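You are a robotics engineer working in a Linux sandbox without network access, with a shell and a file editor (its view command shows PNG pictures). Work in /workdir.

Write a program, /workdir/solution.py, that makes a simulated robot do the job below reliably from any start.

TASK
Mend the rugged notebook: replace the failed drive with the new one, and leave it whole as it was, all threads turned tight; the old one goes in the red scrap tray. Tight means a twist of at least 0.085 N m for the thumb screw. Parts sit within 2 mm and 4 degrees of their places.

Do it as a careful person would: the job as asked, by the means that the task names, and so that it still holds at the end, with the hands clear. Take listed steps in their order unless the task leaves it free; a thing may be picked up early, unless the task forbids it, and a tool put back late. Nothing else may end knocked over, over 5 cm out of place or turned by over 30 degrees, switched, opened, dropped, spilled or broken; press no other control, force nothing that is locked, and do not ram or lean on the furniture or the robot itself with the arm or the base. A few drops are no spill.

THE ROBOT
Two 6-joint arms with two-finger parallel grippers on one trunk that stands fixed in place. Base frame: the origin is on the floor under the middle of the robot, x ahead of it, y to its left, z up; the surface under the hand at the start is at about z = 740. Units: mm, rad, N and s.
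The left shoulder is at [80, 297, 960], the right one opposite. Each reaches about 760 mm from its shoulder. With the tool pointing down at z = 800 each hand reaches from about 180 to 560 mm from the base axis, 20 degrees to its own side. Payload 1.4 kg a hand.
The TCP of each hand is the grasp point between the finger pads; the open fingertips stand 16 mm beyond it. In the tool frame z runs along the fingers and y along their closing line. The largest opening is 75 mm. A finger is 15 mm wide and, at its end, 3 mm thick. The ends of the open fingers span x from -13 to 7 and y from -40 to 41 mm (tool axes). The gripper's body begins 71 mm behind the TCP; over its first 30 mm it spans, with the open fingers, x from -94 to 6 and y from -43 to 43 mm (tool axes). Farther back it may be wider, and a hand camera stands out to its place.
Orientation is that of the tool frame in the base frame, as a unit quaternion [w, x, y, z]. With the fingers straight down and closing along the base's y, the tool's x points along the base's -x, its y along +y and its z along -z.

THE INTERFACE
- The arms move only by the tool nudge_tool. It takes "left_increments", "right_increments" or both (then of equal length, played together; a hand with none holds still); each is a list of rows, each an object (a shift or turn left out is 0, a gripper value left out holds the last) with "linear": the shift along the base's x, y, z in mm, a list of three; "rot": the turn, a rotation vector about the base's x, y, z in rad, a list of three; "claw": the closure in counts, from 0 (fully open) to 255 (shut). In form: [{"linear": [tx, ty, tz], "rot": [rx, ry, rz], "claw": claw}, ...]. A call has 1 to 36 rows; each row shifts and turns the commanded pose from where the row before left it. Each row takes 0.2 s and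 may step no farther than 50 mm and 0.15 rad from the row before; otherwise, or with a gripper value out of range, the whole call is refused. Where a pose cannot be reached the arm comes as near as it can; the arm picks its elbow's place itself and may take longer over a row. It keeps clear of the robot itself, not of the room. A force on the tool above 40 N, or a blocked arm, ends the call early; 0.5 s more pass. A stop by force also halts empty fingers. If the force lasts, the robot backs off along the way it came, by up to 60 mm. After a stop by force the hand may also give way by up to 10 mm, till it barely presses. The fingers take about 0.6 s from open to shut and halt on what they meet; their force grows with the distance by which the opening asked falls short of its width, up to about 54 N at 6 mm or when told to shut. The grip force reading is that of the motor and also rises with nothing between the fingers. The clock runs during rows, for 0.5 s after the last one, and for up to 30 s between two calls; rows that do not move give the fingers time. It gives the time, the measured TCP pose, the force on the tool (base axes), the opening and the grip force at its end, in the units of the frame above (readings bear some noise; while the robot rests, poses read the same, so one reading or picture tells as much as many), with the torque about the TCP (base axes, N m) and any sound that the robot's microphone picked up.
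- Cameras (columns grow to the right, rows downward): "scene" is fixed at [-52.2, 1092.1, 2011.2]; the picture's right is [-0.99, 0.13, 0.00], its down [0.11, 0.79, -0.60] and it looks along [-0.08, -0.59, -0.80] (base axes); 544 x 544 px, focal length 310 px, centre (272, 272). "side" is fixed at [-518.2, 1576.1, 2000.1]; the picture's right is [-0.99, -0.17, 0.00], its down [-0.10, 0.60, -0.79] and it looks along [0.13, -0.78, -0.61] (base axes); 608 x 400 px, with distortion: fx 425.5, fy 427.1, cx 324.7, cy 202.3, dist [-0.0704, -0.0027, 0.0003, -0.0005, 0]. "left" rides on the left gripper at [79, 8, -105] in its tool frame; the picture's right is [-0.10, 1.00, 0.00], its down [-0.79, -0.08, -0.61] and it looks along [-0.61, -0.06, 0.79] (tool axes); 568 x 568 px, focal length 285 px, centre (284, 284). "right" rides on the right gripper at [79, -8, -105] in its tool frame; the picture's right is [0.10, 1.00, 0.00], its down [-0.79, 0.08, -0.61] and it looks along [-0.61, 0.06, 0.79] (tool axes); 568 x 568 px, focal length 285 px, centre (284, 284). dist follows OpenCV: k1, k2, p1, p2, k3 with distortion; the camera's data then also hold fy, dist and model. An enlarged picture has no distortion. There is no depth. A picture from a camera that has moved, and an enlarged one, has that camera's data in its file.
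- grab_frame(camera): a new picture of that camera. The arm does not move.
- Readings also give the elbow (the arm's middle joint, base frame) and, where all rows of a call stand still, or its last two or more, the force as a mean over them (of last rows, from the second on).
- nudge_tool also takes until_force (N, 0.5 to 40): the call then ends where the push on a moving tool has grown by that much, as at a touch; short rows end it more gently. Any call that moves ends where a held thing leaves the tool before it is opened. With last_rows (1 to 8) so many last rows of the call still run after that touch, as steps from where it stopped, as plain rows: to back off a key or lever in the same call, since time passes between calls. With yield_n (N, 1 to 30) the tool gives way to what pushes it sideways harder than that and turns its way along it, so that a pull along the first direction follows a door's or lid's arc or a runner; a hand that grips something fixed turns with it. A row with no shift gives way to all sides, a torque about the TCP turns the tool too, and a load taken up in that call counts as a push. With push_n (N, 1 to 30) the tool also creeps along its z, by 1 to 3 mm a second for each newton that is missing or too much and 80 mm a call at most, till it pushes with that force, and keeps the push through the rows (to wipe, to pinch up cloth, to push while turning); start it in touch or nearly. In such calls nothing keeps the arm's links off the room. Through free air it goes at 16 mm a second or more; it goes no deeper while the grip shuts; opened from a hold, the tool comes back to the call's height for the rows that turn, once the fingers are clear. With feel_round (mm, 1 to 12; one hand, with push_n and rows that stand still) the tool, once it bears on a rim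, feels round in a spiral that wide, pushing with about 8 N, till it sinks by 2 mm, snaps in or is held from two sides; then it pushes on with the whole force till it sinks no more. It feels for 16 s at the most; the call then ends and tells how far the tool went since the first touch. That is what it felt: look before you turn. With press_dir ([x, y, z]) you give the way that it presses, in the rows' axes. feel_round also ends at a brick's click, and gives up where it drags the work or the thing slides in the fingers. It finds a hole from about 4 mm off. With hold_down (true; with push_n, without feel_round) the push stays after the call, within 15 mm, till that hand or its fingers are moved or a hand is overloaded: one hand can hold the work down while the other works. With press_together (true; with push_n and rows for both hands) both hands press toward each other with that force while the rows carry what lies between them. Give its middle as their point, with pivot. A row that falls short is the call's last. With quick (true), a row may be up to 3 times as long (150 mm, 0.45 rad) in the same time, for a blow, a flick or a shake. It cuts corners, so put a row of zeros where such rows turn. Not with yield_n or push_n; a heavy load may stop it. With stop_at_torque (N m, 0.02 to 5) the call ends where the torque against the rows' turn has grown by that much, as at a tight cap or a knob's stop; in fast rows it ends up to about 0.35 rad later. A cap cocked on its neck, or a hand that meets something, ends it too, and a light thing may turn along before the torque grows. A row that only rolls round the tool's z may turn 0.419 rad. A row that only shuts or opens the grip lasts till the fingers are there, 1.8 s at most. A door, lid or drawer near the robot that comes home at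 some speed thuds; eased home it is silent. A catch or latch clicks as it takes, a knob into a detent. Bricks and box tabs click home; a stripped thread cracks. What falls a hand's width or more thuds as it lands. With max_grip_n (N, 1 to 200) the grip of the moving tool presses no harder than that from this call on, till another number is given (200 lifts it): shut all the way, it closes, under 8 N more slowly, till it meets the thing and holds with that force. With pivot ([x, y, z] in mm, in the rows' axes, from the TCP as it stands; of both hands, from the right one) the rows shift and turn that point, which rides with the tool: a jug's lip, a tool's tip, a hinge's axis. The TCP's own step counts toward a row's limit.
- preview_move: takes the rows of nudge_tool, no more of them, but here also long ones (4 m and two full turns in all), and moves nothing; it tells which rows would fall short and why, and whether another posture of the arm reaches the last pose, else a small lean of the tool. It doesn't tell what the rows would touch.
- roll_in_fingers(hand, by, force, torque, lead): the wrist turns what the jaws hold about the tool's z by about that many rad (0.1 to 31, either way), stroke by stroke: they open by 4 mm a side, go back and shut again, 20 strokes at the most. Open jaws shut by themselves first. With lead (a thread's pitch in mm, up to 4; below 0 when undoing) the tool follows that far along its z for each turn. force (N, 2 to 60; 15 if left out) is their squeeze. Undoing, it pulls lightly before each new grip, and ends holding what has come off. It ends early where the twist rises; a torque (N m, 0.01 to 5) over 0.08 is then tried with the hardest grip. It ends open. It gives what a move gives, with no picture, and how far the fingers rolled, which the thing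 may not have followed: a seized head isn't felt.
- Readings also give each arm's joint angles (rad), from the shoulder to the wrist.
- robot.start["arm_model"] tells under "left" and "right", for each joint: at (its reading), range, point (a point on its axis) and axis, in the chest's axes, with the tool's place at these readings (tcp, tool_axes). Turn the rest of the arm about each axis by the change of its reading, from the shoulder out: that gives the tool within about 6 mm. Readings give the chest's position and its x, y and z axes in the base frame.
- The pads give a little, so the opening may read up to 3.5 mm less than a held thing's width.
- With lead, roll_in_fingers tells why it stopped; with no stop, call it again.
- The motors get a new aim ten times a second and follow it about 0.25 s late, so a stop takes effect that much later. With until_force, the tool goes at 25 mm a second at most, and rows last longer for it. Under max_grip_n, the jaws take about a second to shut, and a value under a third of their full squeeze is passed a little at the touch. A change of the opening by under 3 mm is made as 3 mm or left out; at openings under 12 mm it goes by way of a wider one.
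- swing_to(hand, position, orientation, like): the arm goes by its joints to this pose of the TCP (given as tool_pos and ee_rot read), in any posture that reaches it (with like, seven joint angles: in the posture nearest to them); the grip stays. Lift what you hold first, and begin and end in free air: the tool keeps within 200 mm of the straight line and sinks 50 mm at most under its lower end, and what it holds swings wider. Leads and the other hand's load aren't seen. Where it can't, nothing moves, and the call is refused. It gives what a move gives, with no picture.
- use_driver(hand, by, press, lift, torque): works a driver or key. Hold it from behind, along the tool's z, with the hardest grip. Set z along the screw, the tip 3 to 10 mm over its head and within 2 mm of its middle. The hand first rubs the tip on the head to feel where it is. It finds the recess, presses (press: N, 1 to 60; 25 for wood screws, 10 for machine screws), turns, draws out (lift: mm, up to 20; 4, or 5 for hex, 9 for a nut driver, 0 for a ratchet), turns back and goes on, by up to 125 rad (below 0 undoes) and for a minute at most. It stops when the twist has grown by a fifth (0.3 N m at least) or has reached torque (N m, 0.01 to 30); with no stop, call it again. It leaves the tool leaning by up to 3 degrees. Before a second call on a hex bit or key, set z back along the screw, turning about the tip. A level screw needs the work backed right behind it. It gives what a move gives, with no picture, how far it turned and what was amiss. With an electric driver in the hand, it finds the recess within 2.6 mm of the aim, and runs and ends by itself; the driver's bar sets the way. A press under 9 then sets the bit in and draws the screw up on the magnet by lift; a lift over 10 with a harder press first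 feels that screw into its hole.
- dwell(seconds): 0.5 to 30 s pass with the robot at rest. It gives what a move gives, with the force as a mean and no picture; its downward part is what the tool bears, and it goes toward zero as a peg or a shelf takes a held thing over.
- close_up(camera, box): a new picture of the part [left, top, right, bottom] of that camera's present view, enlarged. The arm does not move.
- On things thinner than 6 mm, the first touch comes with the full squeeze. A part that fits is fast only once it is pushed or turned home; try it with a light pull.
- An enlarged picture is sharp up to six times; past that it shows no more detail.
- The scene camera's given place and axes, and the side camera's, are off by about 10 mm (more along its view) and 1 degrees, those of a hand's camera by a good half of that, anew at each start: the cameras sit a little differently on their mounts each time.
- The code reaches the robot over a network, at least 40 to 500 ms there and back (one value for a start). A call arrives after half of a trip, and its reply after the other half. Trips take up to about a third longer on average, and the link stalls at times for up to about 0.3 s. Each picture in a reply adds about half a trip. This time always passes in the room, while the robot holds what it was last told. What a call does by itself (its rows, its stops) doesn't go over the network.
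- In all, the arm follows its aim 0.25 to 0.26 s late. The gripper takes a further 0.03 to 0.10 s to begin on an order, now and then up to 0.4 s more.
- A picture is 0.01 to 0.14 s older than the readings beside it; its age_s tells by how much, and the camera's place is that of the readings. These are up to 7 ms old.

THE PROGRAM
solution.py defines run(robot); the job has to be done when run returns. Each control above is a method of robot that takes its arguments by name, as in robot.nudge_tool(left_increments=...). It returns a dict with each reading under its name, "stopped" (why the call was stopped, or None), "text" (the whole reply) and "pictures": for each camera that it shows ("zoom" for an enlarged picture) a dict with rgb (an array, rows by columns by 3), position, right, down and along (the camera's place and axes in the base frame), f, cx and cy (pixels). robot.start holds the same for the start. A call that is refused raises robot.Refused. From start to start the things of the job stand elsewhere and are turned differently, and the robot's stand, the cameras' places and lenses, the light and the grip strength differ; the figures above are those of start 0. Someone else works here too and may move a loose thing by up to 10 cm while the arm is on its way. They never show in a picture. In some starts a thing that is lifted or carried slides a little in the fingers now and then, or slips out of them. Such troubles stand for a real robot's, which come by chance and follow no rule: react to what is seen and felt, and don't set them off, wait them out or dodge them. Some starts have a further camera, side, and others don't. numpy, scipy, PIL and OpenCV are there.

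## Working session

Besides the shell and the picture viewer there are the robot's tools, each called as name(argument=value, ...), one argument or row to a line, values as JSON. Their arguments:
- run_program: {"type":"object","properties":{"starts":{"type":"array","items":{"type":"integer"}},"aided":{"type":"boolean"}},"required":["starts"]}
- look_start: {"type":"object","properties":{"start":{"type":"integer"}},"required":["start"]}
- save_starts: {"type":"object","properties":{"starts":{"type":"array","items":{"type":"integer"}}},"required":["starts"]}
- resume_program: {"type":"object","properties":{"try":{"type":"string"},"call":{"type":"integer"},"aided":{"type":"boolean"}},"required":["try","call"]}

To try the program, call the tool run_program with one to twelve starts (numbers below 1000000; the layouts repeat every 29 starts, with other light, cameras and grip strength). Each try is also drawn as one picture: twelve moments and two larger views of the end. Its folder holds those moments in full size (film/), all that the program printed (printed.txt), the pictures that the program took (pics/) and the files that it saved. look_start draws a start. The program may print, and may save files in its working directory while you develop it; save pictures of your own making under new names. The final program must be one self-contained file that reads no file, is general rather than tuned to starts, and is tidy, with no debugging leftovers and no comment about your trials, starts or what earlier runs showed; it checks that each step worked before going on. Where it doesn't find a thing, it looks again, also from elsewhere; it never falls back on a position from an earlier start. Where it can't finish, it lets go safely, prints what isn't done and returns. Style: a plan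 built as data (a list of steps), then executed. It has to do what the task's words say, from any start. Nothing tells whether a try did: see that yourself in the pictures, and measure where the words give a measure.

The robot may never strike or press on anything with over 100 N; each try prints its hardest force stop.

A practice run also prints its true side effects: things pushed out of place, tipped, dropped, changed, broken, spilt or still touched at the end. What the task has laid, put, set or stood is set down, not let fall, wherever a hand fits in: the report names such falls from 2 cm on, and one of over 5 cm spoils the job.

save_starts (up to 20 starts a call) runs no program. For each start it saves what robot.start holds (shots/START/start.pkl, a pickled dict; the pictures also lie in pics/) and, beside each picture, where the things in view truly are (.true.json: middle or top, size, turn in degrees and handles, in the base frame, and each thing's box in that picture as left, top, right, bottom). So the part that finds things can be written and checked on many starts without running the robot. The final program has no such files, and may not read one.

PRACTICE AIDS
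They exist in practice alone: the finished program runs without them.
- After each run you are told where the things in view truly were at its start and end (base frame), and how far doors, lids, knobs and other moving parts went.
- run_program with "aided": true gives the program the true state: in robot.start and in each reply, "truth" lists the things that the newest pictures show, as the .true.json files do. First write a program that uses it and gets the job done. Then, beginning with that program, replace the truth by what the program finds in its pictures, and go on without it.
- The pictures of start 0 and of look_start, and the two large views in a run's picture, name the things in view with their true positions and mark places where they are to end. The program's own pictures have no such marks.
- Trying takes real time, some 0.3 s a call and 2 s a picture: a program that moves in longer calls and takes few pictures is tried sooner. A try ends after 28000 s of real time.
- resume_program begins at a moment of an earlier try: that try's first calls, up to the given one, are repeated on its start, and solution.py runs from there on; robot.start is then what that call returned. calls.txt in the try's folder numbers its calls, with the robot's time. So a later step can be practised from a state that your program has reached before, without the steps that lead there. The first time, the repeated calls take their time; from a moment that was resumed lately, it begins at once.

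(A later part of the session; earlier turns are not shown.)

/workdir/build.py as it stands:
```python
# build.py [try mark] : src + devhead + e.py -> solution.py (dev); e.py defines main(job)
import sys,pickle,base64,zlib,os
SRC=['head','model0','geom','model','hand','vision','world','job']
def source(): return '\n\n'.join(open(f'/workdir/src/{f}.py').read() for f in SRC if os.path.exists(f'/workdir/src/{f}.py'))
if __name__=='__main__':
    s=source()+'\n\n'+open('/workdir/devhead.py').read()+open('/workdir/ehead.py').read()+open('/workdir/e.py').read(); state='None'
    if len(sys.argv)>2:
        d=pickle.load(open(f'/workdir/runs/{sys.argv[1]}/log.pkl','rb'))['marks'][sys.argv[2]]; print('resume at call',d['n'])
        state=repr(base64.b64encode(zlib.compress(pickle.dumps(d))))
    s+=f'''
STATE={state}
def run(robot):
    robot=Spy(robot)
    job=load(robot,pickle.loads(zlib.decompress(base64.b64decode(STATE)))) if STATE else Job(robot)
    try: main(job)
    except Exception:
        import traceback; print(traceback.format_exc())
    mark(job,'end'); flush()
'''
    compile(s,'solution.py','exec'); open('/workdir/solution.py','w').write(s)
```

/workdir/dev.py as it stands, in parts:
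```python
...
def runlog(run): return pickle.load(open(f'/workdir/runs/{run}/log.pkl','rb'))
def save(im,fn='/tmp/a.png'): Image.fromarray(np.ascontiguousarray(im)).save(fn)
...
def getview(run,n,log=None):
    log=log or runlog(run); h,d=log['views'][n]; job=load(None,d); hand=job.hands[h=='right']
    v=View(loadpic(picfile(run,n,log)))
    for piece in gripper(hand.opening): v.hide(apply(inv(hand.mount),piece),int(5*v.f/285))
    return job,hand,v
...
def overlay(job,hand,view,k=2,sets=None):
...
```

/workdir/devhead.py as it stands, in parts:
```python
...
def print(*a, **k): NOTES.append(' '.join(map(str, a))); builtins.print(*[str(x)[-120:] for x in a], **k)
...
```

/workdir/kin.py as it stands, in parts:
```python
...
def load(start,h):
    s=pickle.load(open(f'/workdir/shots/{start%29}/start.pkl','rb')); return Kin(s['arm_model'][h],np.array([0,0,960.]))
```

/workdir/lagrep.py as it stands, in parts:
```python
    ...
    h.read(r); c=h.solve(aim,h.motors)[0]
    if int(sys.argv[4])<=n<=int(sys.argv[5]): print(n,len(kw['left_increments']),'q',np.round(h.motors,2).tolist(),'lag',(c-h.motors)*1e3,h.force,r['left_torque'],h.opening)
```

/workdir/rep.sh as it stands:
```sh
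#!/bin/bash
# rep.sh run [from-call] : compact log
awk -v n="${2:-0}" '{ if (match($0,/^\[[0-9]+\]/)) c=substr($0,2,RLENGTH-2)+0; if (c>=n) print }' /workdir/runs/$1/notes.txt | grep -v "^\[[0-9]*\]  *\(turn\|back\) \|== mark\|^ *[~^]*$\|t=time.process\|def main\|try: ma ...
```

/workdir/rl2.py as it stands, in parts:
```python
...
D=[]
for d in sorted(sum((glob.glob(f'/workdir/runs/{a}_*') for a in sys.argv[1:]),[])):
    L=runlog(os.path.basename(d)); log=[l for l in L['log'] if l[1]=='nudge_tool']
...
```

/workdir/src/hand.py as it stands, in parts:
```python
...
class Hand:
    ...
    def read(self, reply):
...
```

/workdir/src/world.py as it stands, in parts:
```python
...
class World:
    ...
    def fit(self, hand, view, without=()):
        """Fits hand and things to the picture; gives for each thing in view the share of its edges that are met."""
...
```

View /tmp/a.png

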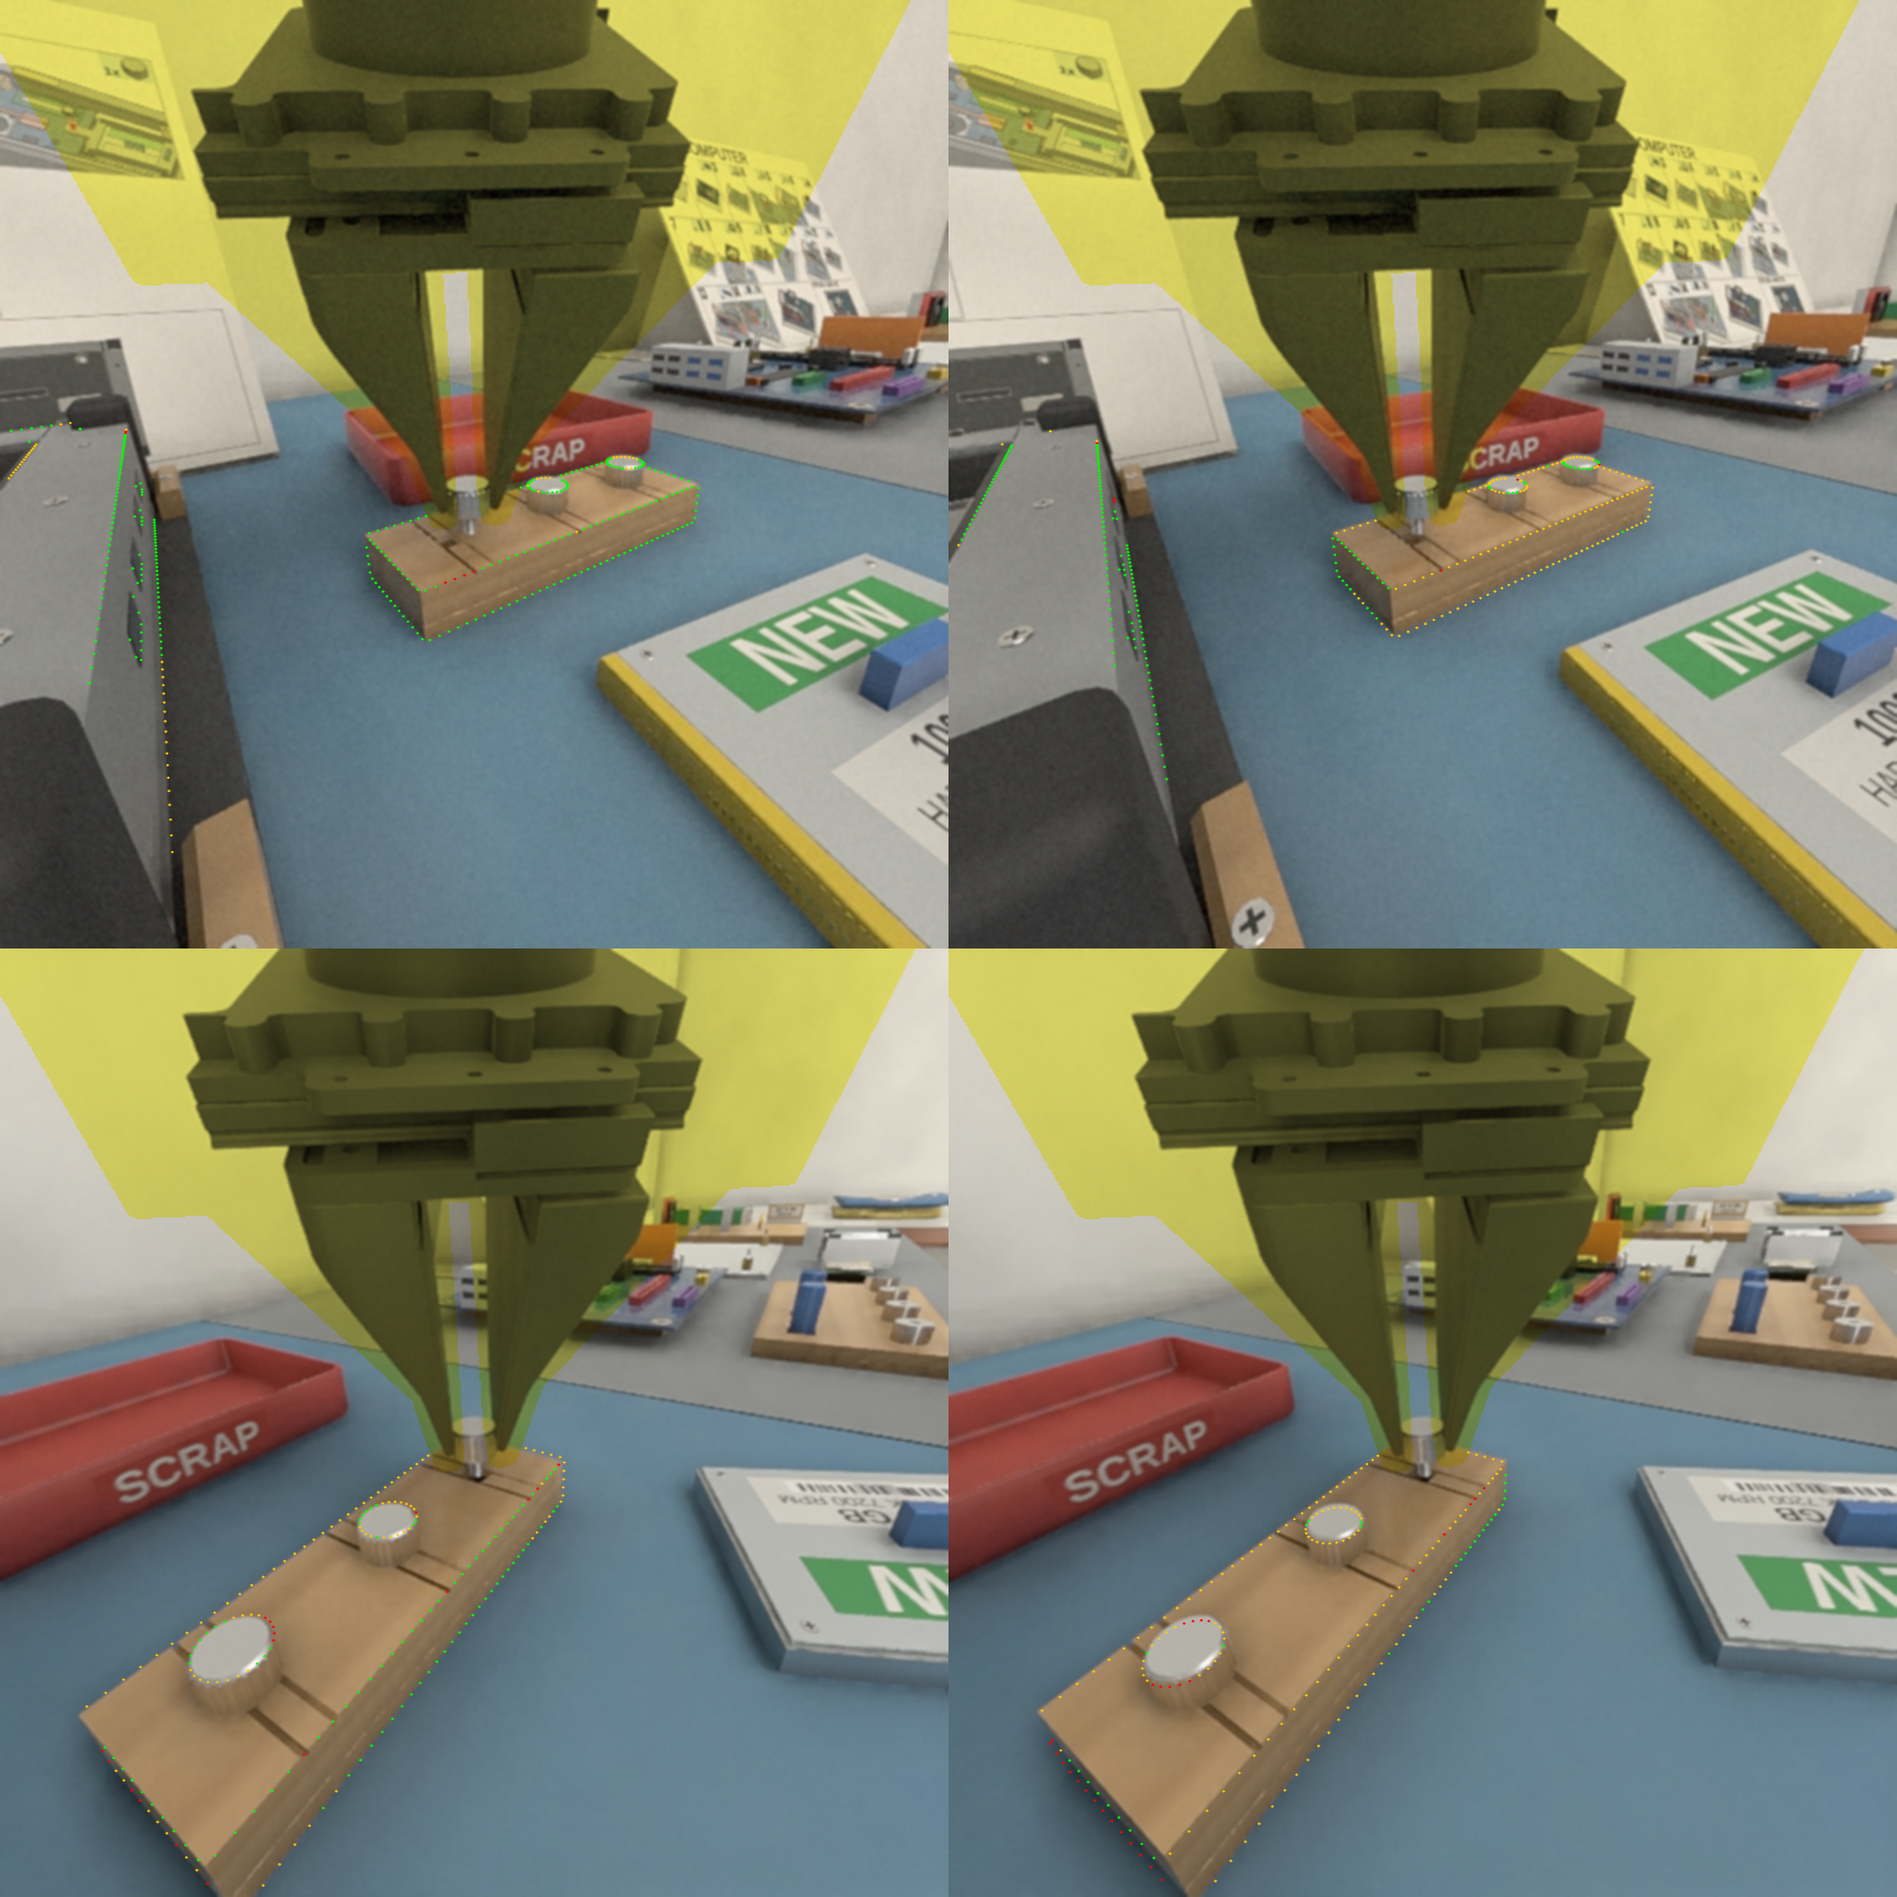

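```bash
cd /workdir && cat free.py; ./rep.sh 047_start39 328 | head -32; R=047 python free.py block 1 2 39:341 39:343 39:355 39:357 54:356 54:361 54:363 2>&1 | tail -20
```

```text
# free.py part k cols start:n ... : best free fit of a part vs. the filter's prior
exec(open("/workdir/dev.py").read())
name=sys.argv[1]; k=float(sys.argv[2]); cols=int(sys.argv[3]); ims=[]; Ls={}
for a in sys.argv[4:]:
    s,n=a.split(':'); run=os.environ.get('R','046')+'_start'+s; L=Ls[run]=Ls.get(run) or runlog(run)
    job,hand,v=getview(run,int(n),L); p=job.parts[name]; T0,F=job.relative(p,hand); sd=np.sqrt(np.diag(F@job.doubt@F.T)); snap=job.snapshot(); best=(-1,)
    rng=np.random.default_rng(0)
    for i in range(10):
        job.restore(snap); riders={o:inv(p.at)@o.at for o in job.parts.values() if o.base is p}
        p.at=stepped(p.at,rng.normal(size=6)*[1,2,1,.005,.005,.005]*(i>0)); job.doubt[p.slot,p.slot]+=np.diag(np.array([3,3,3,.02,.02,.02])**2)
        for o,T in riders.items(): job.seat(o,Site(p,T))
        met=job.fit(hand,v)
        if met[p]>best[0]: best=(met[p],job.snapshot())
    job.restore(best[1]); T1=job.relative(p,hand)[0]
    print(a,round(best[0],2),gap(inv(T0)@T1,pose())*DEG,'sd',sd*DEG)
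    ims.append(cv2.resize(overlay(job,hand,v,2),None,fx=k/2,fy=k/2,interpolation=cv2.INTER_AREA)[int(250*k):,:int(420*k)])
while len(ims)%cols: ims.append(0*ims[0])
save(np.vstack([np.hstack(ims[i:i+cols]) for i in range(0,len(ims),cols)]))
[328] look nb:0.94 caddy:0.96 old drive:1.00 inner screw:0.95
[328]   align 0.75 [-0.34  0.42 -2.01 -0.02 -0.55  0.05]
[329]   at grip [ 0.18  0.72 -0.63  0.18  0.02  0.09] [-0.07 -0.18  1.59]
[330] look nb:0.92 caddy:0.92 old drive:1.00 inner screw:0.69
[332]   shut 12.50 [ 0.82  0.23 -0.13  0.05  0.02  0.07]
[332]   in hand [ 0.57  0.   -0.43]
[333]   lifted [-0.52  0.06 14.03  0.02  0.12  0.  ] [ 0.12 -0.18 -2.83]
[336] look block:0.76 left screw:0.90 right screw:1.00
[338] look block:0.62 left screw:0.90 right screw:1.00
[338]   loosened block:0.59 left screw:0.76 right screw:1.00
[338]   align 0.44 [-0.35  0.48 -0.31 -0.16 -0.11 -0.02]
[341] look block:0.58 left screw:0.80 right screw:0.90
[341]   loosened block:0.58 left screw:0.89 right screw:1.00
[341]   offset [ 1.93  0.31 -1.12  0.06 -0.18  0.03] -1.10
[343] look block:0.63 left screw:1.00 right screw:0.89
[350]   align 0.49 [-0.03 -0.14 -0.92 -0.1  -0.12  0.24]
[351] look block:0.57 left screw:0.76 right screw:1.00
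[351]   loosened block:0.64 left screw:0.80 right screw:1.00
[352]   align 0.45 [-0.55  0.1  -1.09  0.03 -0.02  0.22]
[355] look block:0.66 left screw:0.71 right screw:0.65
[355]   offset [ 2.73  0.68  6.36  0.1  -0.28  0.28] 6.41
[357] look block:0.50 left screw:0.33 right screw:0.34
[357]   loosened block:0.54 left screw:0.85 right screw:1.00
[357]   without block:0.39
I dont see the block where it should be
[361] guess block 0.76 [403.22 -92.76 740.  ] -3.14 nb:0.77 caddy:0.86 old drive:1.00 block:0.99 left screw:1.00 right screw:1.00 [ 1.08 -2.87  0.01 -0.01 -0.    0.52]
[361] guess block 0.73 [403.22 -92.76 740.  ] 0.00 nb:0.77 caddy:0.86 old drive:1.00 block:1.00 left screw:0.13 right screw:0.36 [ 1.24 -3.04  0.01 -0.   -0.    0.59]
[361] guess block 0.46 [ 552.56 -156.76  740.  ] -1.68 nb:0.76 caddy:0.86 old drive:1.00 block:0.18 left screw:0.11 right screw:0.00 [ 7.12 -2.9   0.02 -0.    0.   -1.68]
[361] guess block 0.45 [ 552.56 -156.76  740.  ] 1.47 nb:0.76 caddy:0.86 old drive:1.00 block:0.24 left screw:0.03 right screw:0.00 [ 4.41 -6.53  0.02  0.   -0.    2.05]
the left hand doesnt reach that far
the left hand doesnt reach that far
the left hand doesnt reach that far
39:341 0.58 [-0.05  0.09 -1.05  0.05 -0.13 -0.05] sd [1.06 1.06 0.33 0.2  0.24 0.97]
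39:343 0.56 [-0.86  0.59  0.21  0.07 -0.    0.05] sd [0.37 0.31 0.32 0.19 0.23 0.22]
39:355 0.8 [ 0.25  0.59 -1.44  0.06  0.03 -0.13] sd [1.07 1.05 0.33 0.21 0.22 0.97]
39:357 0.54 [-0.99  0.66  0.58  0.12  0.08 -0.01] sd [0.31 0.23 0.31 0.2  0.21 0.24]
54:356 0.99 [ 0.08 -0.45 -0.45 -0.08 -0.08 -0.09] sd [0.46 0.39 0.33 0.16 0.21 0.22]
54:361 0.97 [ 0.04  0.02 -0.38 -0.05 -0.08 -0.2 ] sd [1.12 1.09 0.34 0.17 0.22 0.98]
54:363 0.99 [ 0.77 -0.34  0.79 -0.03 -0.    0.16] sd [0.43 0.37 0.29 0.16 0.21 0.32]
```

```bash
cd /workdir && cat > /tmp/z.py <<'EOF'
exec(open("/workdir/dev.py").read())
run='047_start39'; L=runlog(run)
job,hand,v=getview(run,343,L); job.fit(hand,v)
im=overlay(job,hand,v,4)
save(im[1130:,150:1450])
EOF
python /tmp/z.py 2>&1 || (cp /tmp/z.py z.py; python z.py); cat blk2.py
```

```text
exec(open("/workdir/dev.py").read())
full=SHAPES['block'].copy(); soft=full.copy(); soft[1:,9]=SOFT
for run in sys.argv[1:]:
    L=runlog(run); out=[]
    for n,(h,d) in L['views'].items():
        if h=='left' and d['parts']['block']['at'] is not None:
            job=load(None,d); T=inv(job.parts['block'].at)@job.left.pose
            if norm(T[:2,3])<60 and T[2,3]<100:
                r=[]
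                for S in (full,soft):
                    SHAPES['block']=S; job,hand,v=getview(run,n,L); p=job.parts['block']; job.loosen(p,1); r.append(job.fit(hand,v).get(p,-1))
                F=job.relative(p,hand)[1]; out.append(r+[np.sqrt((F@job.doubt@F.T)[1,1])])
    out=np.array(out); print(run,len(out),np.percentile(out[:,0],[0,10,50]),np.percentile(out[:,1],[0,10,50]),'sd y',np.percentile(out[:,2],[50,100]),flush=True)
```

View /tmp/a.png

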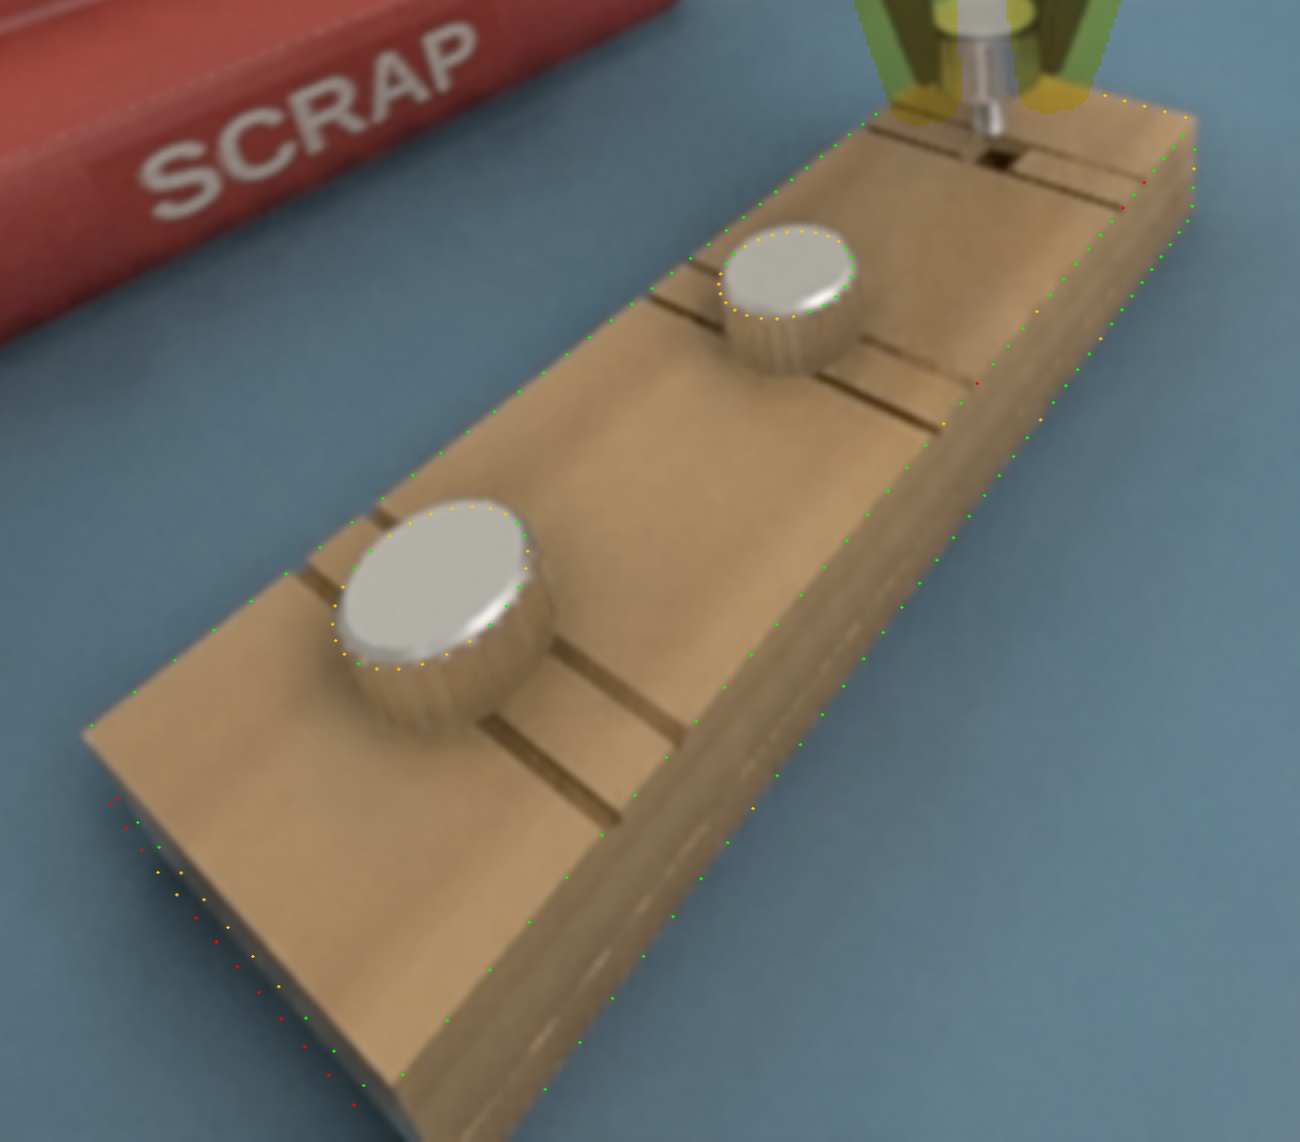

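```bash
cd /workdir && for s in 53 70 57 45 43; do echo == $s; ./rep.sh 047_start$s 0 200 | tail -16 | grep -v "look\|align\|#### done fin"; done; cat ev.sh
```

```text
== 53
[973]   without nb:0.86 cover:0.94 battery:0.94 right screw:0.82
[976]   offset [ 0.11  0.65 12.49  0.34 -0.23 -0.21] 13.30
[978]   offset [ 0.29  0.55  4.24  0.22 -0.28  0.02] 4.87
[979]   pressed 16 [-0.52  0.81  0.09 -0.03 -0.05  0.13] [ 0.16 -0.83 16.7 ] 
[981]   pressed 24 [-2.23  1.35 -1.91  0.18  0.32 -0.02] [-1.49  0.78 22.82] 
[983]   pressed 31 [-4.66  3.03 -6.33  0.65  0.98 -0.01] [-0.7   0.05 27.37] 
[985]   tried [-0.27  0.15  1.53 -0.   -0.02  0.  ] [-0.17  0.03 -8.43]
[991]   offset [-0.09 -0.28  0.18 -0.04  0.01  0.1 ] 0.27
[991] #### done 20 fit the battery cpu 7.41 time 2562.60 [(steel caddy, [511, 69, 771], -90, 0), (cover, [512, 114, 789], -90, 0), (drive, [511, 54, 771], -90, 0), (battery, [423, 114, 784], -90, 0), 
== 70
[869]   at grip [-1.17 -0.28 -1.14 -0.19  0.31 -0.03] [-0.16  0.52 -2.26]
[871]   shut 51.60 [-2.19 -0.32 -1.48 -0.2   0.57 -0.03]
[879]   offset [-0.94  0.22 13.05 -0.03  0.25  0.3 ] 13.21
[881]   offset [-0.33 -0.02  4.59 -0.17 -0.06  0.09] 4.94
[882] EXTRA heard:snap
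[882]   pressed 16 [-0.71  0.88 -0.81  0.04 -0.06  0.06] [-0.51 -0.71 15.49] snap
[888]   offset [-0.21  0.05  0.13 -0.08 -0.01  0.01] 0.28
[888] #### done 20 fit the battery cpu 6.11 time 2309.00 [(cover, [511, 116, 789], -90, 0), (drive, [511, 55, 771], -90, 0), (battery, [422, 115, 783], -90, 0), (S, [560, 203, 786], 153, 0), (S, [561,
== 57
[822]   at grip [-1.82 -0.47 -0.74 -0.14  0.41 -0.14] [-0.51 -0.22 -2.27]
[824]   shut 51.50 [-1.61 -0.45 -0.98 -0.14  0.39 -0.14]
[834]   offset [-0.03 -0.3  12.8   0.02  0.03 -0.14] 12.86
[836]   offset [ 0.13 -0.38  4.42 -0.11 -0.24 -0.  ] 4.81
[837] EXTRA heard:snap
[837]   pressed 16 [-0.62  0.05 -0.84 -0.   -0.02 -0.  ] [-2.65  0.58 14.55] snap
[843]   offset [-0.15 -0.5   0.2  -0.06  0.    0.08] 0.31
[843] #### done 20 fit the battery cpu 6.50 time 2145.40 [(cover, [512, 116, 789], -90, 0), (drive, [511, 55, 771], -90, 0), (battery, [423, 115, 783], -90, 0), (S, [511, 123, 773], -139, 0), (S, [561
== 45
[879]   at grip [ 1.67  0.32 -0.41  0.12  0.02  0.01] [-0.82  0.3  -1.93]
[881]   shut 51.50 [ 1.68  0.32 -0.47  0.12  0.02  0.01]
[894]   offset [-0.79  0.04 12.91 -0.05  0.09  0.12] 13.04
[896]   offset [-0.31 -0.23  4.46 -0.1   0.07  0.09] 4.67
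[897] EXTRA heard:snap
[897]   pressed 16 [-0.85  0.62 -1.13  0.06  0.1  -0.11] [-1.24 -0.43 15.78] snap
[903]   offset [-0.25 -0.16  0.12 -0.06 -0.   -0.04] 0.23
[903] #### done 20 fit the battery cpu 6.44 time 2495.80 [(cover, [511, 116, 789], -90, 0), (drive, [511, 56, 771], -90, 0), (battery, [423, 115, 783], -90, 0), (S, [511, 124, 773], -156, 0), (S, [560
== 43
[818]   at grip [ 2.19  0.21  0.84  0.08 -0.52 -0.08] [ 0.22  0.53 -1.16]
[820]   shut 51.40 [ 2.11 -0.4   0.75  0.14 -0.48 -0.21]
[834]   offset [-0.36 -0.25 12.62  0.02  0.01 -0.15] 12.67
[836]   offset [-0.06 -0.31  3.72 -0.06 -0.15 -0.03] 3.96
[837] EXTRA heard:snap
[837]   pressed 16 [-0.98  0.1  -1.49 -0.04 -0.09 -0.03] [ 1.08 -0.91 13.15] snap
[843]   offset [-0.   -0.19 -0.02  0.04  0.01  0.06] 0.06
[843] #### done 20 fit the battery cpu 6.94 time 2311.40 [(steel caddy, [460, 120, 771], -90, 0), (cover, [461, 166, 789], -90, 0), (drive, [461, 106, 771], -90, 0), (battery, [372, 166, 782], -90, 0)
#!/bin/bash
# ev.sh NNN : events of a batch
for d in /workdir/runs/$1_*; do echo "=== $(basename $d)"; grep -v "^\[" $d/notes.txt | grep -v "^ \|^$\|^Traceback" | cut -c1-150 | uniq -c | head -12; grep "STOP\|FAILED\|blocked\|out of reach\|thud" $d/notes.txt | cut -c1-150 | head -12; grep "#### done" $d/notes.txt | tail -1 | cut -c1-90; done
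```

```bash
cd /workdir && ./rep.sh 047_start53 925 220; python - <<'EOF'
import pickle
L=pickle.load(open('/workdir/runs/047_start53/log.pkl','rb'))
for n,k,kw,r in L['log']:
    if n>=972:
        print(n,k,r.get('left_tool_pos'),r.get('left_contact_force'),r.get('left_opening'),r.get('heard'),[(t['name'],t['centre'],t['yaw'],t['tilt'],t.get('size')) for t in r.get('truth',[]) if 'battery' in t['name'] or 'rugged' in t['name']] if k=='grab_frame' else '')
EOF
cat runs/047_start53/printed.txt | tail; ls runs/047_start53
```

```text
[925] look nb:0.93 cover:0.82 old drive:0.82 tray:0.97 block:0.93 right screw:1.00
[927] look nb:0.80 cover:0.52 old drive:0.97 tray:0.87 right screw:0.92
[929] look nb:0.22 cover:0.99 tray:0.38 left screw:0.58 right screw:0.84
[929]   loosened nb:0.23 cover:0.98 tray:0.30 left screw:0.58 right screw:0.77
[929]   without cover:0.99 left screw:0.68 right screw:0.84
[929]   screw [ -0.09   0.46   0.02  -0.68  -0.7  -29.46] [(S, [511, 123, 773], -154, 0), (S, [561, 203, 786], -160, 0), (S, [561, 27, 786], -133, 0)]
[932]   screwed 0.00 22 12.60 0.07 [-1.05  6.05 -0.3 ]
[933]    short [-2.38  0.34  2.06] [-4.9  5.  -0.1]
[935]   screwed 0.00 22 12.60 0.06 [ 0.41 -4.24 -0.08]
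[936] EXTRA left hand out of reach, approached as far as the arm can:row 1 (row 1: the arm cant take that pose from this posture; short by 0 mm and 0.052 rad)
[937]    short [10.19  7.06 -0.22] [2.1 0.8 1.5]
[938]    short [ 4.74  3.91 -1.67] [-3.97  5.84  3.06]
[940]   screwed 0 200 12.40 0.15 [ 1.9  -4.87 -1.61]
[941] blocked [ -6.61   0.18   7.7  -52.46  11.03  10.34]
[941]    short [-10.98   1.42  -0.76] [-6.6  5.6  3.6]
[942]    short [-10.77   1.62  -0.85] [ 0.23 -1.67  5.47]
[943] blocked [ -5.81  -6.79  18.98 -59.75   9.4    3.2 ]
[944]   screwed 0 200 12.40 0.16 [-3.27 -1.89 -2.35]
[945]    short [-8.92  2.43 -1.58] [-10.7   7.8   6.6]
[946]    short [-6.9   1.87 -1.25] [-1.06 -2.07  6.59]
[948]   screwed 0 200 12.40 0.17 [-0.92  0.29 -2.3 ]
[949] blocked [  8.31  -9.26  -6.91  90.1  -18.68 -13.63]
[952] look nb:0.30 cover:0.96 tray:0.23 left screw:0.50 right screw:0.92
[952]   loosened nb:0.39 cover:0.96 tray:0.52 left screw:0.50 right screw:0.84
[952]   without cover:0.96 left screw:0.56 right screw:0.74
[954] look nb:0.96 cover:0.72 old drive:0.82 tray:0.90 block:0.94 right screw:0.91
[954]   screw [  0.06   0.42   0.02  -0.3   -0.34 -29.5 ] [(S, [511, 122, 773], -154, 0), (S, [561, 202, 786], -160, 0), (S, [561, 26, 786], 172, 0)]
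[954] #### done 19 fit the covers right screw and tighten it cpu 34.35 time 2486.10 [(steel caddy, [511, 69, 771], -90, 0), (cover, [512, 114, 789], -90, 0), (drive, [511, 54, 771], -90, 0), (battery, [431, 338, 754], 0,
[954] route battery left 51.60 0.25 0.50 notebook [-72.1   0.   28. ] 0.00
[956] look nb:0.94 cover:0.98 battery:0.93
[958] look nb:0.98 cover:0.96 battery:0.95
[963]   align 0.45 [-0.28 -0.19  1.11 -0.11 -0.42 -0.05]
[964] look nb:0.98 cover:0.98 battery:0.94
[964]   align 0.55 [-0.38 -0.18  1.32 -0.11 -0.4  -0.02]
[965]   at grip [-1.21 -0.77 -1.87 -0.18  0.48 -0.05] [0.49 0.03 1.4 ]
[967]   shut 51.60 [-1.2  -0.57 -2.21 -0.11  0.4  -0.03]
[968] look nb:0.95 cover:0.97 battery:0.98
[971] look nb:0.96 cover:0.96 battery:1.00 right screw:0.87
[973] look nb:0.86 cover:0.94 battery:0.95 block:0.06 right screw:0.82
[973]   without nb:0.86 cover:0.94 battery:0.94 right screw:0.82
[974]   align 0.43 [ 0.02 -0.25 -0.57  0.49 -0.21 -0.16]
[976] look nb:0.84 cover:0.96 battery:0.88 right screw:0.82
[976]   offset [ 0.11  0.65 12.49  0.34 -0.23 -0.21] 13.30
[978] look nb:0.73 cover:0.97 battery:0.89 right screw:0.75
[978]   offset [ 0.29  0.55  4.24  0.22 -0.28  0.02] 4.87
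[979]   pressed 16 [-0.52  0.81  0.09 -0.03 -0.05  0.13] [ 0.16 -0.83 16.7 ] 
[981]   pressed 24 [-2.23  1.35 -1.91  0.18  0.32 -0.02] [-1.49  0.78 22.82] 
[983]   pressed 31 [-4.66  3.03 -6.33  0.65  0.98 -0.01] [-0.7   0.05 27.37] 
[985]   tried [-0.27  0.15  1.53 -0.   -0.02  0.  ] [-0.17  0.03 -8.43]
[991] look nb:0.90 cover:0.99 battery:0.85 tray:0.91 block:0.48 right screw:0.87
[991]   offset [-0.09 -0.28  0.18 -0.04  0.01  0.1 ] 0.27
[991] #### done 20 fit the battery cpu 7.41 time 2562.60 [(steel caddy, [511, 69, 771], -90, 0), (cover, [512, 114, 789], -90, 0), (drive, [511, 54, 771], -90, 0), (battery, [423, 114, 784], -90, 0), (S, [511, 122, 773],
[992] #### done fin finish cpu 0.12 time 2568.80 [(steel caddy, [511, 69, 771], -90, 0), (cover, [512, 114, 789], -90, 0), (drive, [511, 54, 771], -90, 0), (battery, [423, 114, 784], -90, 0), (S, [511, 122, 773], -154, 0
972 nudge_tool [414.9, 116.7, 824.0] [-0.4, -0.4, -1.4] 51.6 None 
973 grab_frame None None None None [('clip-in battery', [423.0, 116.0, 804.0], -90.0, 0, [210.0, 72.0, 28.0]), ('rugged notebook', [485.0, 114.0, 771.0], -90.0, 0, [294.0, 218.0, 50.0])]
974 nudge_tool [414.6, 114.4, 824.3] [-1.0, 0.4, -3.0] 51.6 None 
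975 nudge_tool [413.5, 113.3, 814.4] [0.2, -0.3, -1.0] 51.6 None 
976 grab_frame None None None None [('clip-in battery', [423.0, 114.0, 795.0], -90.0, 0, [210.0, 72.0, 28.0]), ('rugged notebook', [485.0, 114.0, 771.0], -90.0, 0, [294.0, 218.0, 50.0])]
977 nudge_tool [414.4, 115.1, 805.7] [-2.0, 0.0, 3.8] 51.6 None 
978 grab_frame None None None None [('clip-in battery', [423.0, 114.0, 787.0], -90.0, 0, [210.0, 72.0, 28.0]), ('rugged notebook', [485.0, 114.0, 771.0], -90.0, 0, [294.0, 218.0, 50.0])]
979 nudge_tool [413.8, 115.5, 801.5] [-0.3, -1.2, 15.6] 51.6 None 
980 nudge_tool [413.4, 113.1, 803.4] [-3.7, 1.4, 0.6] 51.6 None 
981 nudge_tool [411.1, 114.3, 799.4] [-0.6, 0.6, 23.0] 51.6 None 
982 nudge_tool [413.9, 113.7, 803.5] [-1.7, 1.3, 3.3] 51.6 None 
983 nudge_tool [408.6, 116.0, 794.9] [0.0, 0.5, 26.3] 51.6 None 
984 nudge_tool [414.1, 113.8, 803.5] [-0.2, 0.2, 2.9] 51.6 None 
985 nudge_tool [413.9, 114.5, 805.1] [0.8, 0.5, -6.2] 51.6 None 
986 nudge_tool [414.3, 114.7, 803.8] [-0.4, -0.5, -0.7] 51.6 None 
987 nudge_tool [414.9, 115.0, 804.3] [3.9, -1.4, -1.8] 51.6 None 
988 nudge_tool [415.0, 114.5, 804.7] [0.8, -0.5, 0.2] 64.6 None 
989 nudge_tool [412.8, 115.3, 828.6] [-1.3, 0.4, -1.9] 64.6 None 
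990 nudge_tool [412.7, 116.0, 852.9] [-0.2, -0.1, -1.2] 74.6 None 
991 grab_frame None None None None [('clip-in battery', [423.0, 114.0, 784.0], -90.0, 0, [210.0, 72.0, 28.0]), ('rugged notebook', [485.0, 114.0, 771.0], -90.0, 0, [294.0, 218.0, 50.0])]
992 nudge_tool [313.8, 425.2, 977.2] [-1.8, -1.2, -2.0] 74.6 None 
stopped in row 7 (left hand): the held thing left the tool; the commanded pose is now the measured one
stopped in row 18 (left hand): the held thing left the tool; the commanded pose is now the measured one
calls.txt
film
film.png
log.pkl
notes.txt
pics
printed.txt
solution.py
```

```bash
cd /workdir && for d in runs/04[34567]_*; do grep -H "pressed\|tried" $d/notes.txt | sed 's#runs/##; s#/notes.txt##' | awk '{printf "%s\n",$0}' ; done | grep -v "pressed 16.*snap" | cut -c1-150; echo; cat runs/04[34567]_*/notes.txt | grep -c "pressed 16.*snap";  cat runs/04[34567]_*/notes.txt | grep "pressed 16.*snap" | awk -F'[][]' '{split($4,a," "); printf "%s ",a[3]}'; ./rep.sh 047_start53 0 200 | grep -i "pulled\|heard\|STOP"
```

```text
043_start0:[519]   pressed 16 [-1.25 -0.1  -2.11 -0.03 -0.08 -0.05] [ 5.32 -1.49 12.89] 
043_start0:[521]   pressed 24 [-2.31 -0.18 -5.55  0.06  0.68 -0.06] [-1.64 -0.19 22.19] snap
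043_start4:[793]   pressed 16 [-0.91 -0.51 -1.83 -0.21  0.43  0.  ] [-1.   -0.22 16.66] 
043_start4:[795]   pressed 24 [-2.97  0.39 -5.12  0.08  0.93  0.01] [ 0.07 -0.31 23.56] snap
043_start8:[474]   pressed 16 [-1.63 -0.48 -2.19 -0.17  0.38 -0.02] [ 2.24 -1.12 16.94] 
043_start8:[476]   pressed 24 [-4.62  0.63 -5.92  0.04  1.07 -0.03] [ 2.04 -0.91 22.85] snap
043_start8:[816]   pressed 16 [-1.38 -0.11  2.05  0.02  0.36 -0.21] [-0.06  0.29 14.72] 
044_start30:[443]   pressed 16 [-0.81  0.38 -2.52 -0.    0.12  0.1 ] [ 0.19 -0.39 16.83] 
044_start30:[445]   pressed 24 [-2.48  0.97 -5.45  0.13  0.56  0.1 ] [ 0.12 -0.87 22.02] snap
044_start32:[559]   pressed 16 [-1.15 -0.07 -3.62  0.14  0.41 -0.07] [-0.15 -0.45 15.61] 
044_start32:[561]   pressed 24 [-3.46  0.86 -7.29  0.33  0.91 -0.07] [-0.28 -1.29 22.39] snap
044_start36:[481]   pressed 16 [-0.38 -0.26 -1.01 -0.07 -0.03  0.11] [ 1.98 -0.96 14.86] 
044_start36:[483]   pressed 24 [-1.81  0.5  -3.26  0.06  0.19 -0.04] [-0.91 -0.66 23.14] snap
044_start50:[651]   pressed 16 [-1.67  1.89 -3.79  0.6   0.39 -0.02] [ 3.24 -0.97 17.61] 
044_start50:[653]   pressed 24 [-4.02  3.63 -7.73  1.16  1.09 -0.02] [-0.48 -0.06 23.77] snap
046_start48:[575]   pressed 16 [-0.87  0.06 -2.77  0.17  0.32 -0.04] [-1.81  0.23 15.79] 
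046_start55:[503]   pressed 16 [-1.06 -0.1  -0.62 -0.06  0.06 -0.03] [ 0.44 -0.36 17.32] 
046_start55:[505]   pressed 24 [-3.1   0.96 -3.28  0.16  0.5  -0.03] [-0.5   0.84 24.45] snap
046_start67:[562]   pressed 16 [-1.8   1.05 -2.04  0.42  0.28 -0.2 ] [ 0.66 -0.1  14.71] 
046_start69:[542]   pressed 16 [-1.24 -0.34 -3.48  0.03  0.28  0.06] [ 3.01 -1.61 17.92] 
046_start69:[544]   pressed 24 [-4.21  0.28 -7.14  0.08  0.81  0.01] [ 1.08 -1.43 22.14] snap
046_start71:[570]   pressed 16 [-1.32 -0.48 -2.31  0.21  0.46 -0.17] [-1.46 -0.13 16.58] 
046_start71:[572]   pressed 24 [-4.79  0.48 -5.78  0.26  1.   -0.04] [-0.38 -0.82 23.12] snap
047_start104:[537]   pressed 16 [-2.22 -1.22 -4.17 -0.11  0.56 -0.23] [-1.01 -0.18 14.84] 
047_start104:[539]   pressed 24 [-3.76 -0.15 -8.21 -0.04  1.05 -0.14] [-1.25 -0.39 22.06] snap
047_start31:[463]   pressed 16 [-1.21  0.1  -4.19  0.28  0.39 -0.12] [ 0.24 -1.35 17.28] 
047_start31:[465]   pressed 24 [-3.62  1.73 -8.44  0.44  0.92 -0.22] [ 2.24 -3.5  23.01] snap
047_start31:[847]   pressed 16 [-0.75  0.24  0.96  0.22  0.19 -0.15] [-2.7  -0.16 15.35] 
047_start31:[849]   pressed 24 [-2.31  1.74 -4.32  0.39  0.58 -0.05] [ 2.14 -1.11 20.99] snap
047_start33:[512]   pressed 16 [-1.39  1.46 -3.16  0.42  0.2  -0.02] [ 1.14 -0.45 15.34] 
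047_start33:[514]   pressed 24 [-3.51  2.54 -6.83  0.75  0.71 -0.02] [ 1.66 -0.43 23.42] snap
047_start43:[460]   pressed 16 [-1.67  1.43 -2.85  0.53  0.62  0.12] [ 0.6  -0.18 15.96] 
047_start43:[462]   pressed 24 [-4.17  2.85 -6.44  0.79  0.76  0.  ] [ 0.6  -1.02 22.33] snap
047_start45:[513]   pressed 16 [-0.6   0.65 -2.76  0.35  0.17  0.02] [ 2.13 -1.28 17.15] 
047_start45:[515]   pressed 24 [-3.49  1.94 -6.55  0.63  0.83  0.13] [ 1.17 -0.71 23.67] snap
047_start47:[459]   pressed 16 [-0.66  1.78 -0.91  0.61 -0.04 -0.01] [-0.09  0.21 16.99] 
047_start47:[461]   pressed 24 [-1.81  2.79 -2.76  0.88  0.16  0.16] [-0.85  0.37 24.39] snap
047_start49:[501]   pressed 16 [-0.23  0.22 -1.9   0.04  0.06  0.01] [-0.66  0.34 17.84] 
047_start49:[503]   pressed 24 [-1.38  1.19 -3.91  0.21  0.1   0.03] [-2.48  0.92 24.13] snap
047_start53:[554]   pressed 16 [-1.02 -0.03 -3.68  0.14  0.29 -0.09] [ 0.91 -0.66 16.53] 
047_start53:[556]   pressed 24 [-4.1   1.38 -7.86  0.39  0.87 -0.03] [-1.03 -0.42 23.01] snap
047_start53:[979]   pressed 16 [-0.52  0.81  0.09 -0.03 -0.05  0.13] [ 0.16 -0.83 16.7 ] 
047_start53:[981]   pressed 24 [-2.23  1.35 -1.91  0.18  0.32 -0.02] [-1.49  0.78 22.82] 
047_start53:[983]   pressed 31 [-4.66  3.03 -6.33  0.65  0.98 -0.01] [-0.7   0.05 27.37] 
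047_start53:[985]   tried [-0.27  0.15  1.53 -0.   -0.02  0.  ] [-0.17  0.03 -8.43]
047_start57:[468]   pressed 16 [-0.9   0.04 -2.31  0.03  0.39  0.02] [-0.16 -0.18 17.71] 
047_start57:[470]   pressed 24 [-3.54  1.27 -6.03  0.25  0.87  0.02] [ 0.78 -0.77 23.86] snap
047_start70:[529]   pressed 16 [-1.37  0.77 -2.83  0.27  0.25 -0.14] [-1.08  0.14 16.39] 
047_start70:[531]   pressed 24 [-3.62  1.94 -6.01  0.66  1.03 -0.04] [-3.41  2.81 23.62] snap

17
-1.84 -0.52 -0.99 -1.74 -0.72 -2.45 -1.82 -1.37 -1.74 -0.68 -0.79 -2.11 -1.34 -1.49 -1.13 -0.84 -0.81 [47] EXTRA heard:pop
[47]   pulled [-3.54  3.66 54.24  0.83  1.43 -0.29] [-0.22 -0.36 -4.9 ]
[428] EXTRA heard:pop
[428]   pulled [-3.71  1.29 57.85  0.47  0.99 -0.24] [ 0.41 -0.35 -2.64]
[502] STOP stopped in row 7 (left hand): the held thing left the tool; the commanded pose is now the measured one
stopped in row 7 (left hand): the held thing left the tool; the commanded pose is now the measured one
[556] EXTRA heard:snap
[916] STOP stopped in row 18 (left hand): the held thing left the tool; the commanded pose is now the measured one
stopped in row 18 (left hand): the held thing left the tool; the commanded pose is now the measured onegrep: runs/045_start42/notes.txt: No such file or directory
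```

```bash
cd /workdir && cat > bat.py <<'EOF'
exec(open("/workdir/dev.py").read())
for d in sorted(sum((glob.glob(f'/workdir/runs/{a}_*') for a in sys.argv[1:]),[])):
    if not os.path.exists(d+'/notes.txt'): continue
    N=open(d+'/notes.txt').read().split('\n'); i=[k for k,l in enumerate(N) if 'route battery' in l and 'notebook' in l]
    if not i: continue
    N=N[i[-1]:]; p=[k for k,l in enumerate(N) if 'pressed' in l][0]; off=[l for l in N[:p] if 'offset' in l][-1]; n=int(N[p][1:N[p].index(']')])
    L=runlog(os.path.basename(d)); R={l[0]:l[3] for l in L['log']}
    print(os.path.basename(d),off.split('offset')[1][:42],'|',N[p].split('pressed 16')[1][:22],R[n]['left_torque'],R[n]['left_contact_force'],R[n].get('heard'),R[n+1].get('heard'),round(R[n+1]['left_tool_pos'][2]-R[n-2]['left_tool_pos'][2],1))
EOF
python bat.py 043 044 046 047; R=047 python free.py battery 2 2 53:991 70:888 57:843 43:843
```

```text
043_start20  [ 0.21  0.02  4.37 -0.08 -0.3   0.02] 4.7 |  [-0.59  0.42 -0.52  0 [-0.01, -0.03, -0.01] [-0.5, 1.2, 14.7] snap None -4.5
043_start4  [ 0.01  0.42  4.6   0.02 -0.08  0.13] 4.6 |  [-0.73  0.96 -0.99  0 [-0.15, 0.28, -0.02] [0.7, 0.1, 15.8] snap None -4.9
043_start8  [ 0.25 -0.22  5.02  0.04 -0.07 -0.26] 5.1 |  [-1.38 -0.11  2.05  0 [-0.03, -0.07, 0.02] [0.7, -0.3, 14.6] None snap -4.3
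044_start30  [ 0.05 -0.28  4.22 -0.11 -0.07 -0.02] 4.4 |  [-0.76  0.16 -1.74 -0 [0.13, -0.11, 0.06] [-0.9, -1.2, 13.2] snap None -4.2
044_start36  [-0.18 -0.1   5.07 -0.14  0.03  0.04] 5.3 |  [-1.16  0.39 -0.72 -0 [-0.03, 0.41, -0.09] [0.8, 0.7, 15.1] snap None -5.1
044_start50  [-0.1  -0.25  3.91 -0.   -0.19  0.  ] 4.0 |  [-0.94  0.52 -2.45  0 [0.08, -0.15, -0.01] [1.5, -1.0, 14.3] snap None -3.9
046_start48  [-0.12 -0.32  3.42 -0.06 -0.03  0.13] 3.5 |  [-0.96  0.3  -1.82  0 [-0.02, -0.48, 0.05] [-2.7, 1.5, 15.5] snap None -3.2
046_start55  [-0.01  0.41  4.5  -0.01 -0.12  0.1 ] 4.6 |  [-0.78  0.71 -1.37  0 [-0.08, -0.49, 0.04] [-2.9, 0.6, 15.2] snap None -5.1
046_start67  [ 0.03 -0.41  4.79 -0.06 -0.19  0.06] 5.0 |  [-0.58  0.38 -1.74 -0 [-0.03, -0.63, 0.09] [-2.6, -0.2, 16.2] snap None -5.2
046_start69  [-0.14  0.13  4.65  0.1  -0.16  0.04] 4.9 |  [-1.53  0.64 -0.68 -0 [0.09, -0.34, 0.03] [0.2, -1.3, 15.0] snap None -3.0
046_start71  [ 0.14 -0.19  3.24 -0.13 -0.24  0.06] 3.6 |  [-0.98  0.07 -0.79 -0 [0.16, 0.31, -0.02] [-0.4, -1.0, 15.1] snap None -3.0
047_start104  [-0.09  0.67  4.65 -0.76 -0.42  0.07] 6.3 |  [-1.01  0.37 -2.11  0 [-0.08, -0.24, -0.09] [-1.7, 1.6, 10.0] snap None -3.9
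047_start31  [ 0.21 -0.18  5.26  0.04 -0.17 -0.15] 5.4 |  [-0.75  0.24  0.96  0 [0.04, -0.25, 0.0] [-3.6, 0.8, 15.0] None None -1.8
047_start33  [-0.25 -0.37  4.33  0.06 -0.04  0.1 ] 4.4 |  [-1.32 -0.49 -1.34  0 [-0.05, -0.47, 0.06] [-3.6, 0.1, 14.9] snap None -4.8
047_start43  [-0.06 -0.31  3.72 -0.06 -0.15 -0.03] 3.9 |  [-0.98  0.1  -1.49 -0 [0.05, 0.3, 0.01] [1.1, -0.7, 11.9] snap None -3.8
047_start45  [-0.31 -0.23  4.46 -0.1   0.07  0.09] 4.6 |  [-0.85  0.62 -1.13  0 [0.07, -0.47, 0.08] [-1.6, -0.8, 14.6] snap None -3.9
53:991 0.97 [-0.1  -0.03  2.53  0.1  -0.06 -0.06] sd [1.65 1.7  0.53 0.22 0.23 1.17]
70:888 0.95 [ 0.14  0.62  1.45  0.09 -0.47 -0.09] sd [1.65 1.7  0.49 0.21 0.22 1.17]
57:843 0.96 [-0.45  0.73  2.09  0.39 -0.01  0.02] sd [1.65 1.7  0.5  0.2  0.22 1.17]
43:843 0.99 [-0.18  0.33  0.73  0.57 -0.19  0.04] sd [1.65 1.69 0.5  0.21 0.22 1.17]Traceback (most recent call last):
  File "/workdir/bat.py", line 6, in <module>
    N=N[i[-1]:]; p=[k for k,l in enumerate(N) if 'pressed' in l][0]; off=[l for l in N[:p] if 'offset' in l][-1]; n=int(N[p][1:N[p].index(']')])
                   ~~~~~~~~~~~~~~~~~~~~~~~~~~~~~~~~~~~~~~~~~~~~~^^^
IndexError: list index out of range
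```

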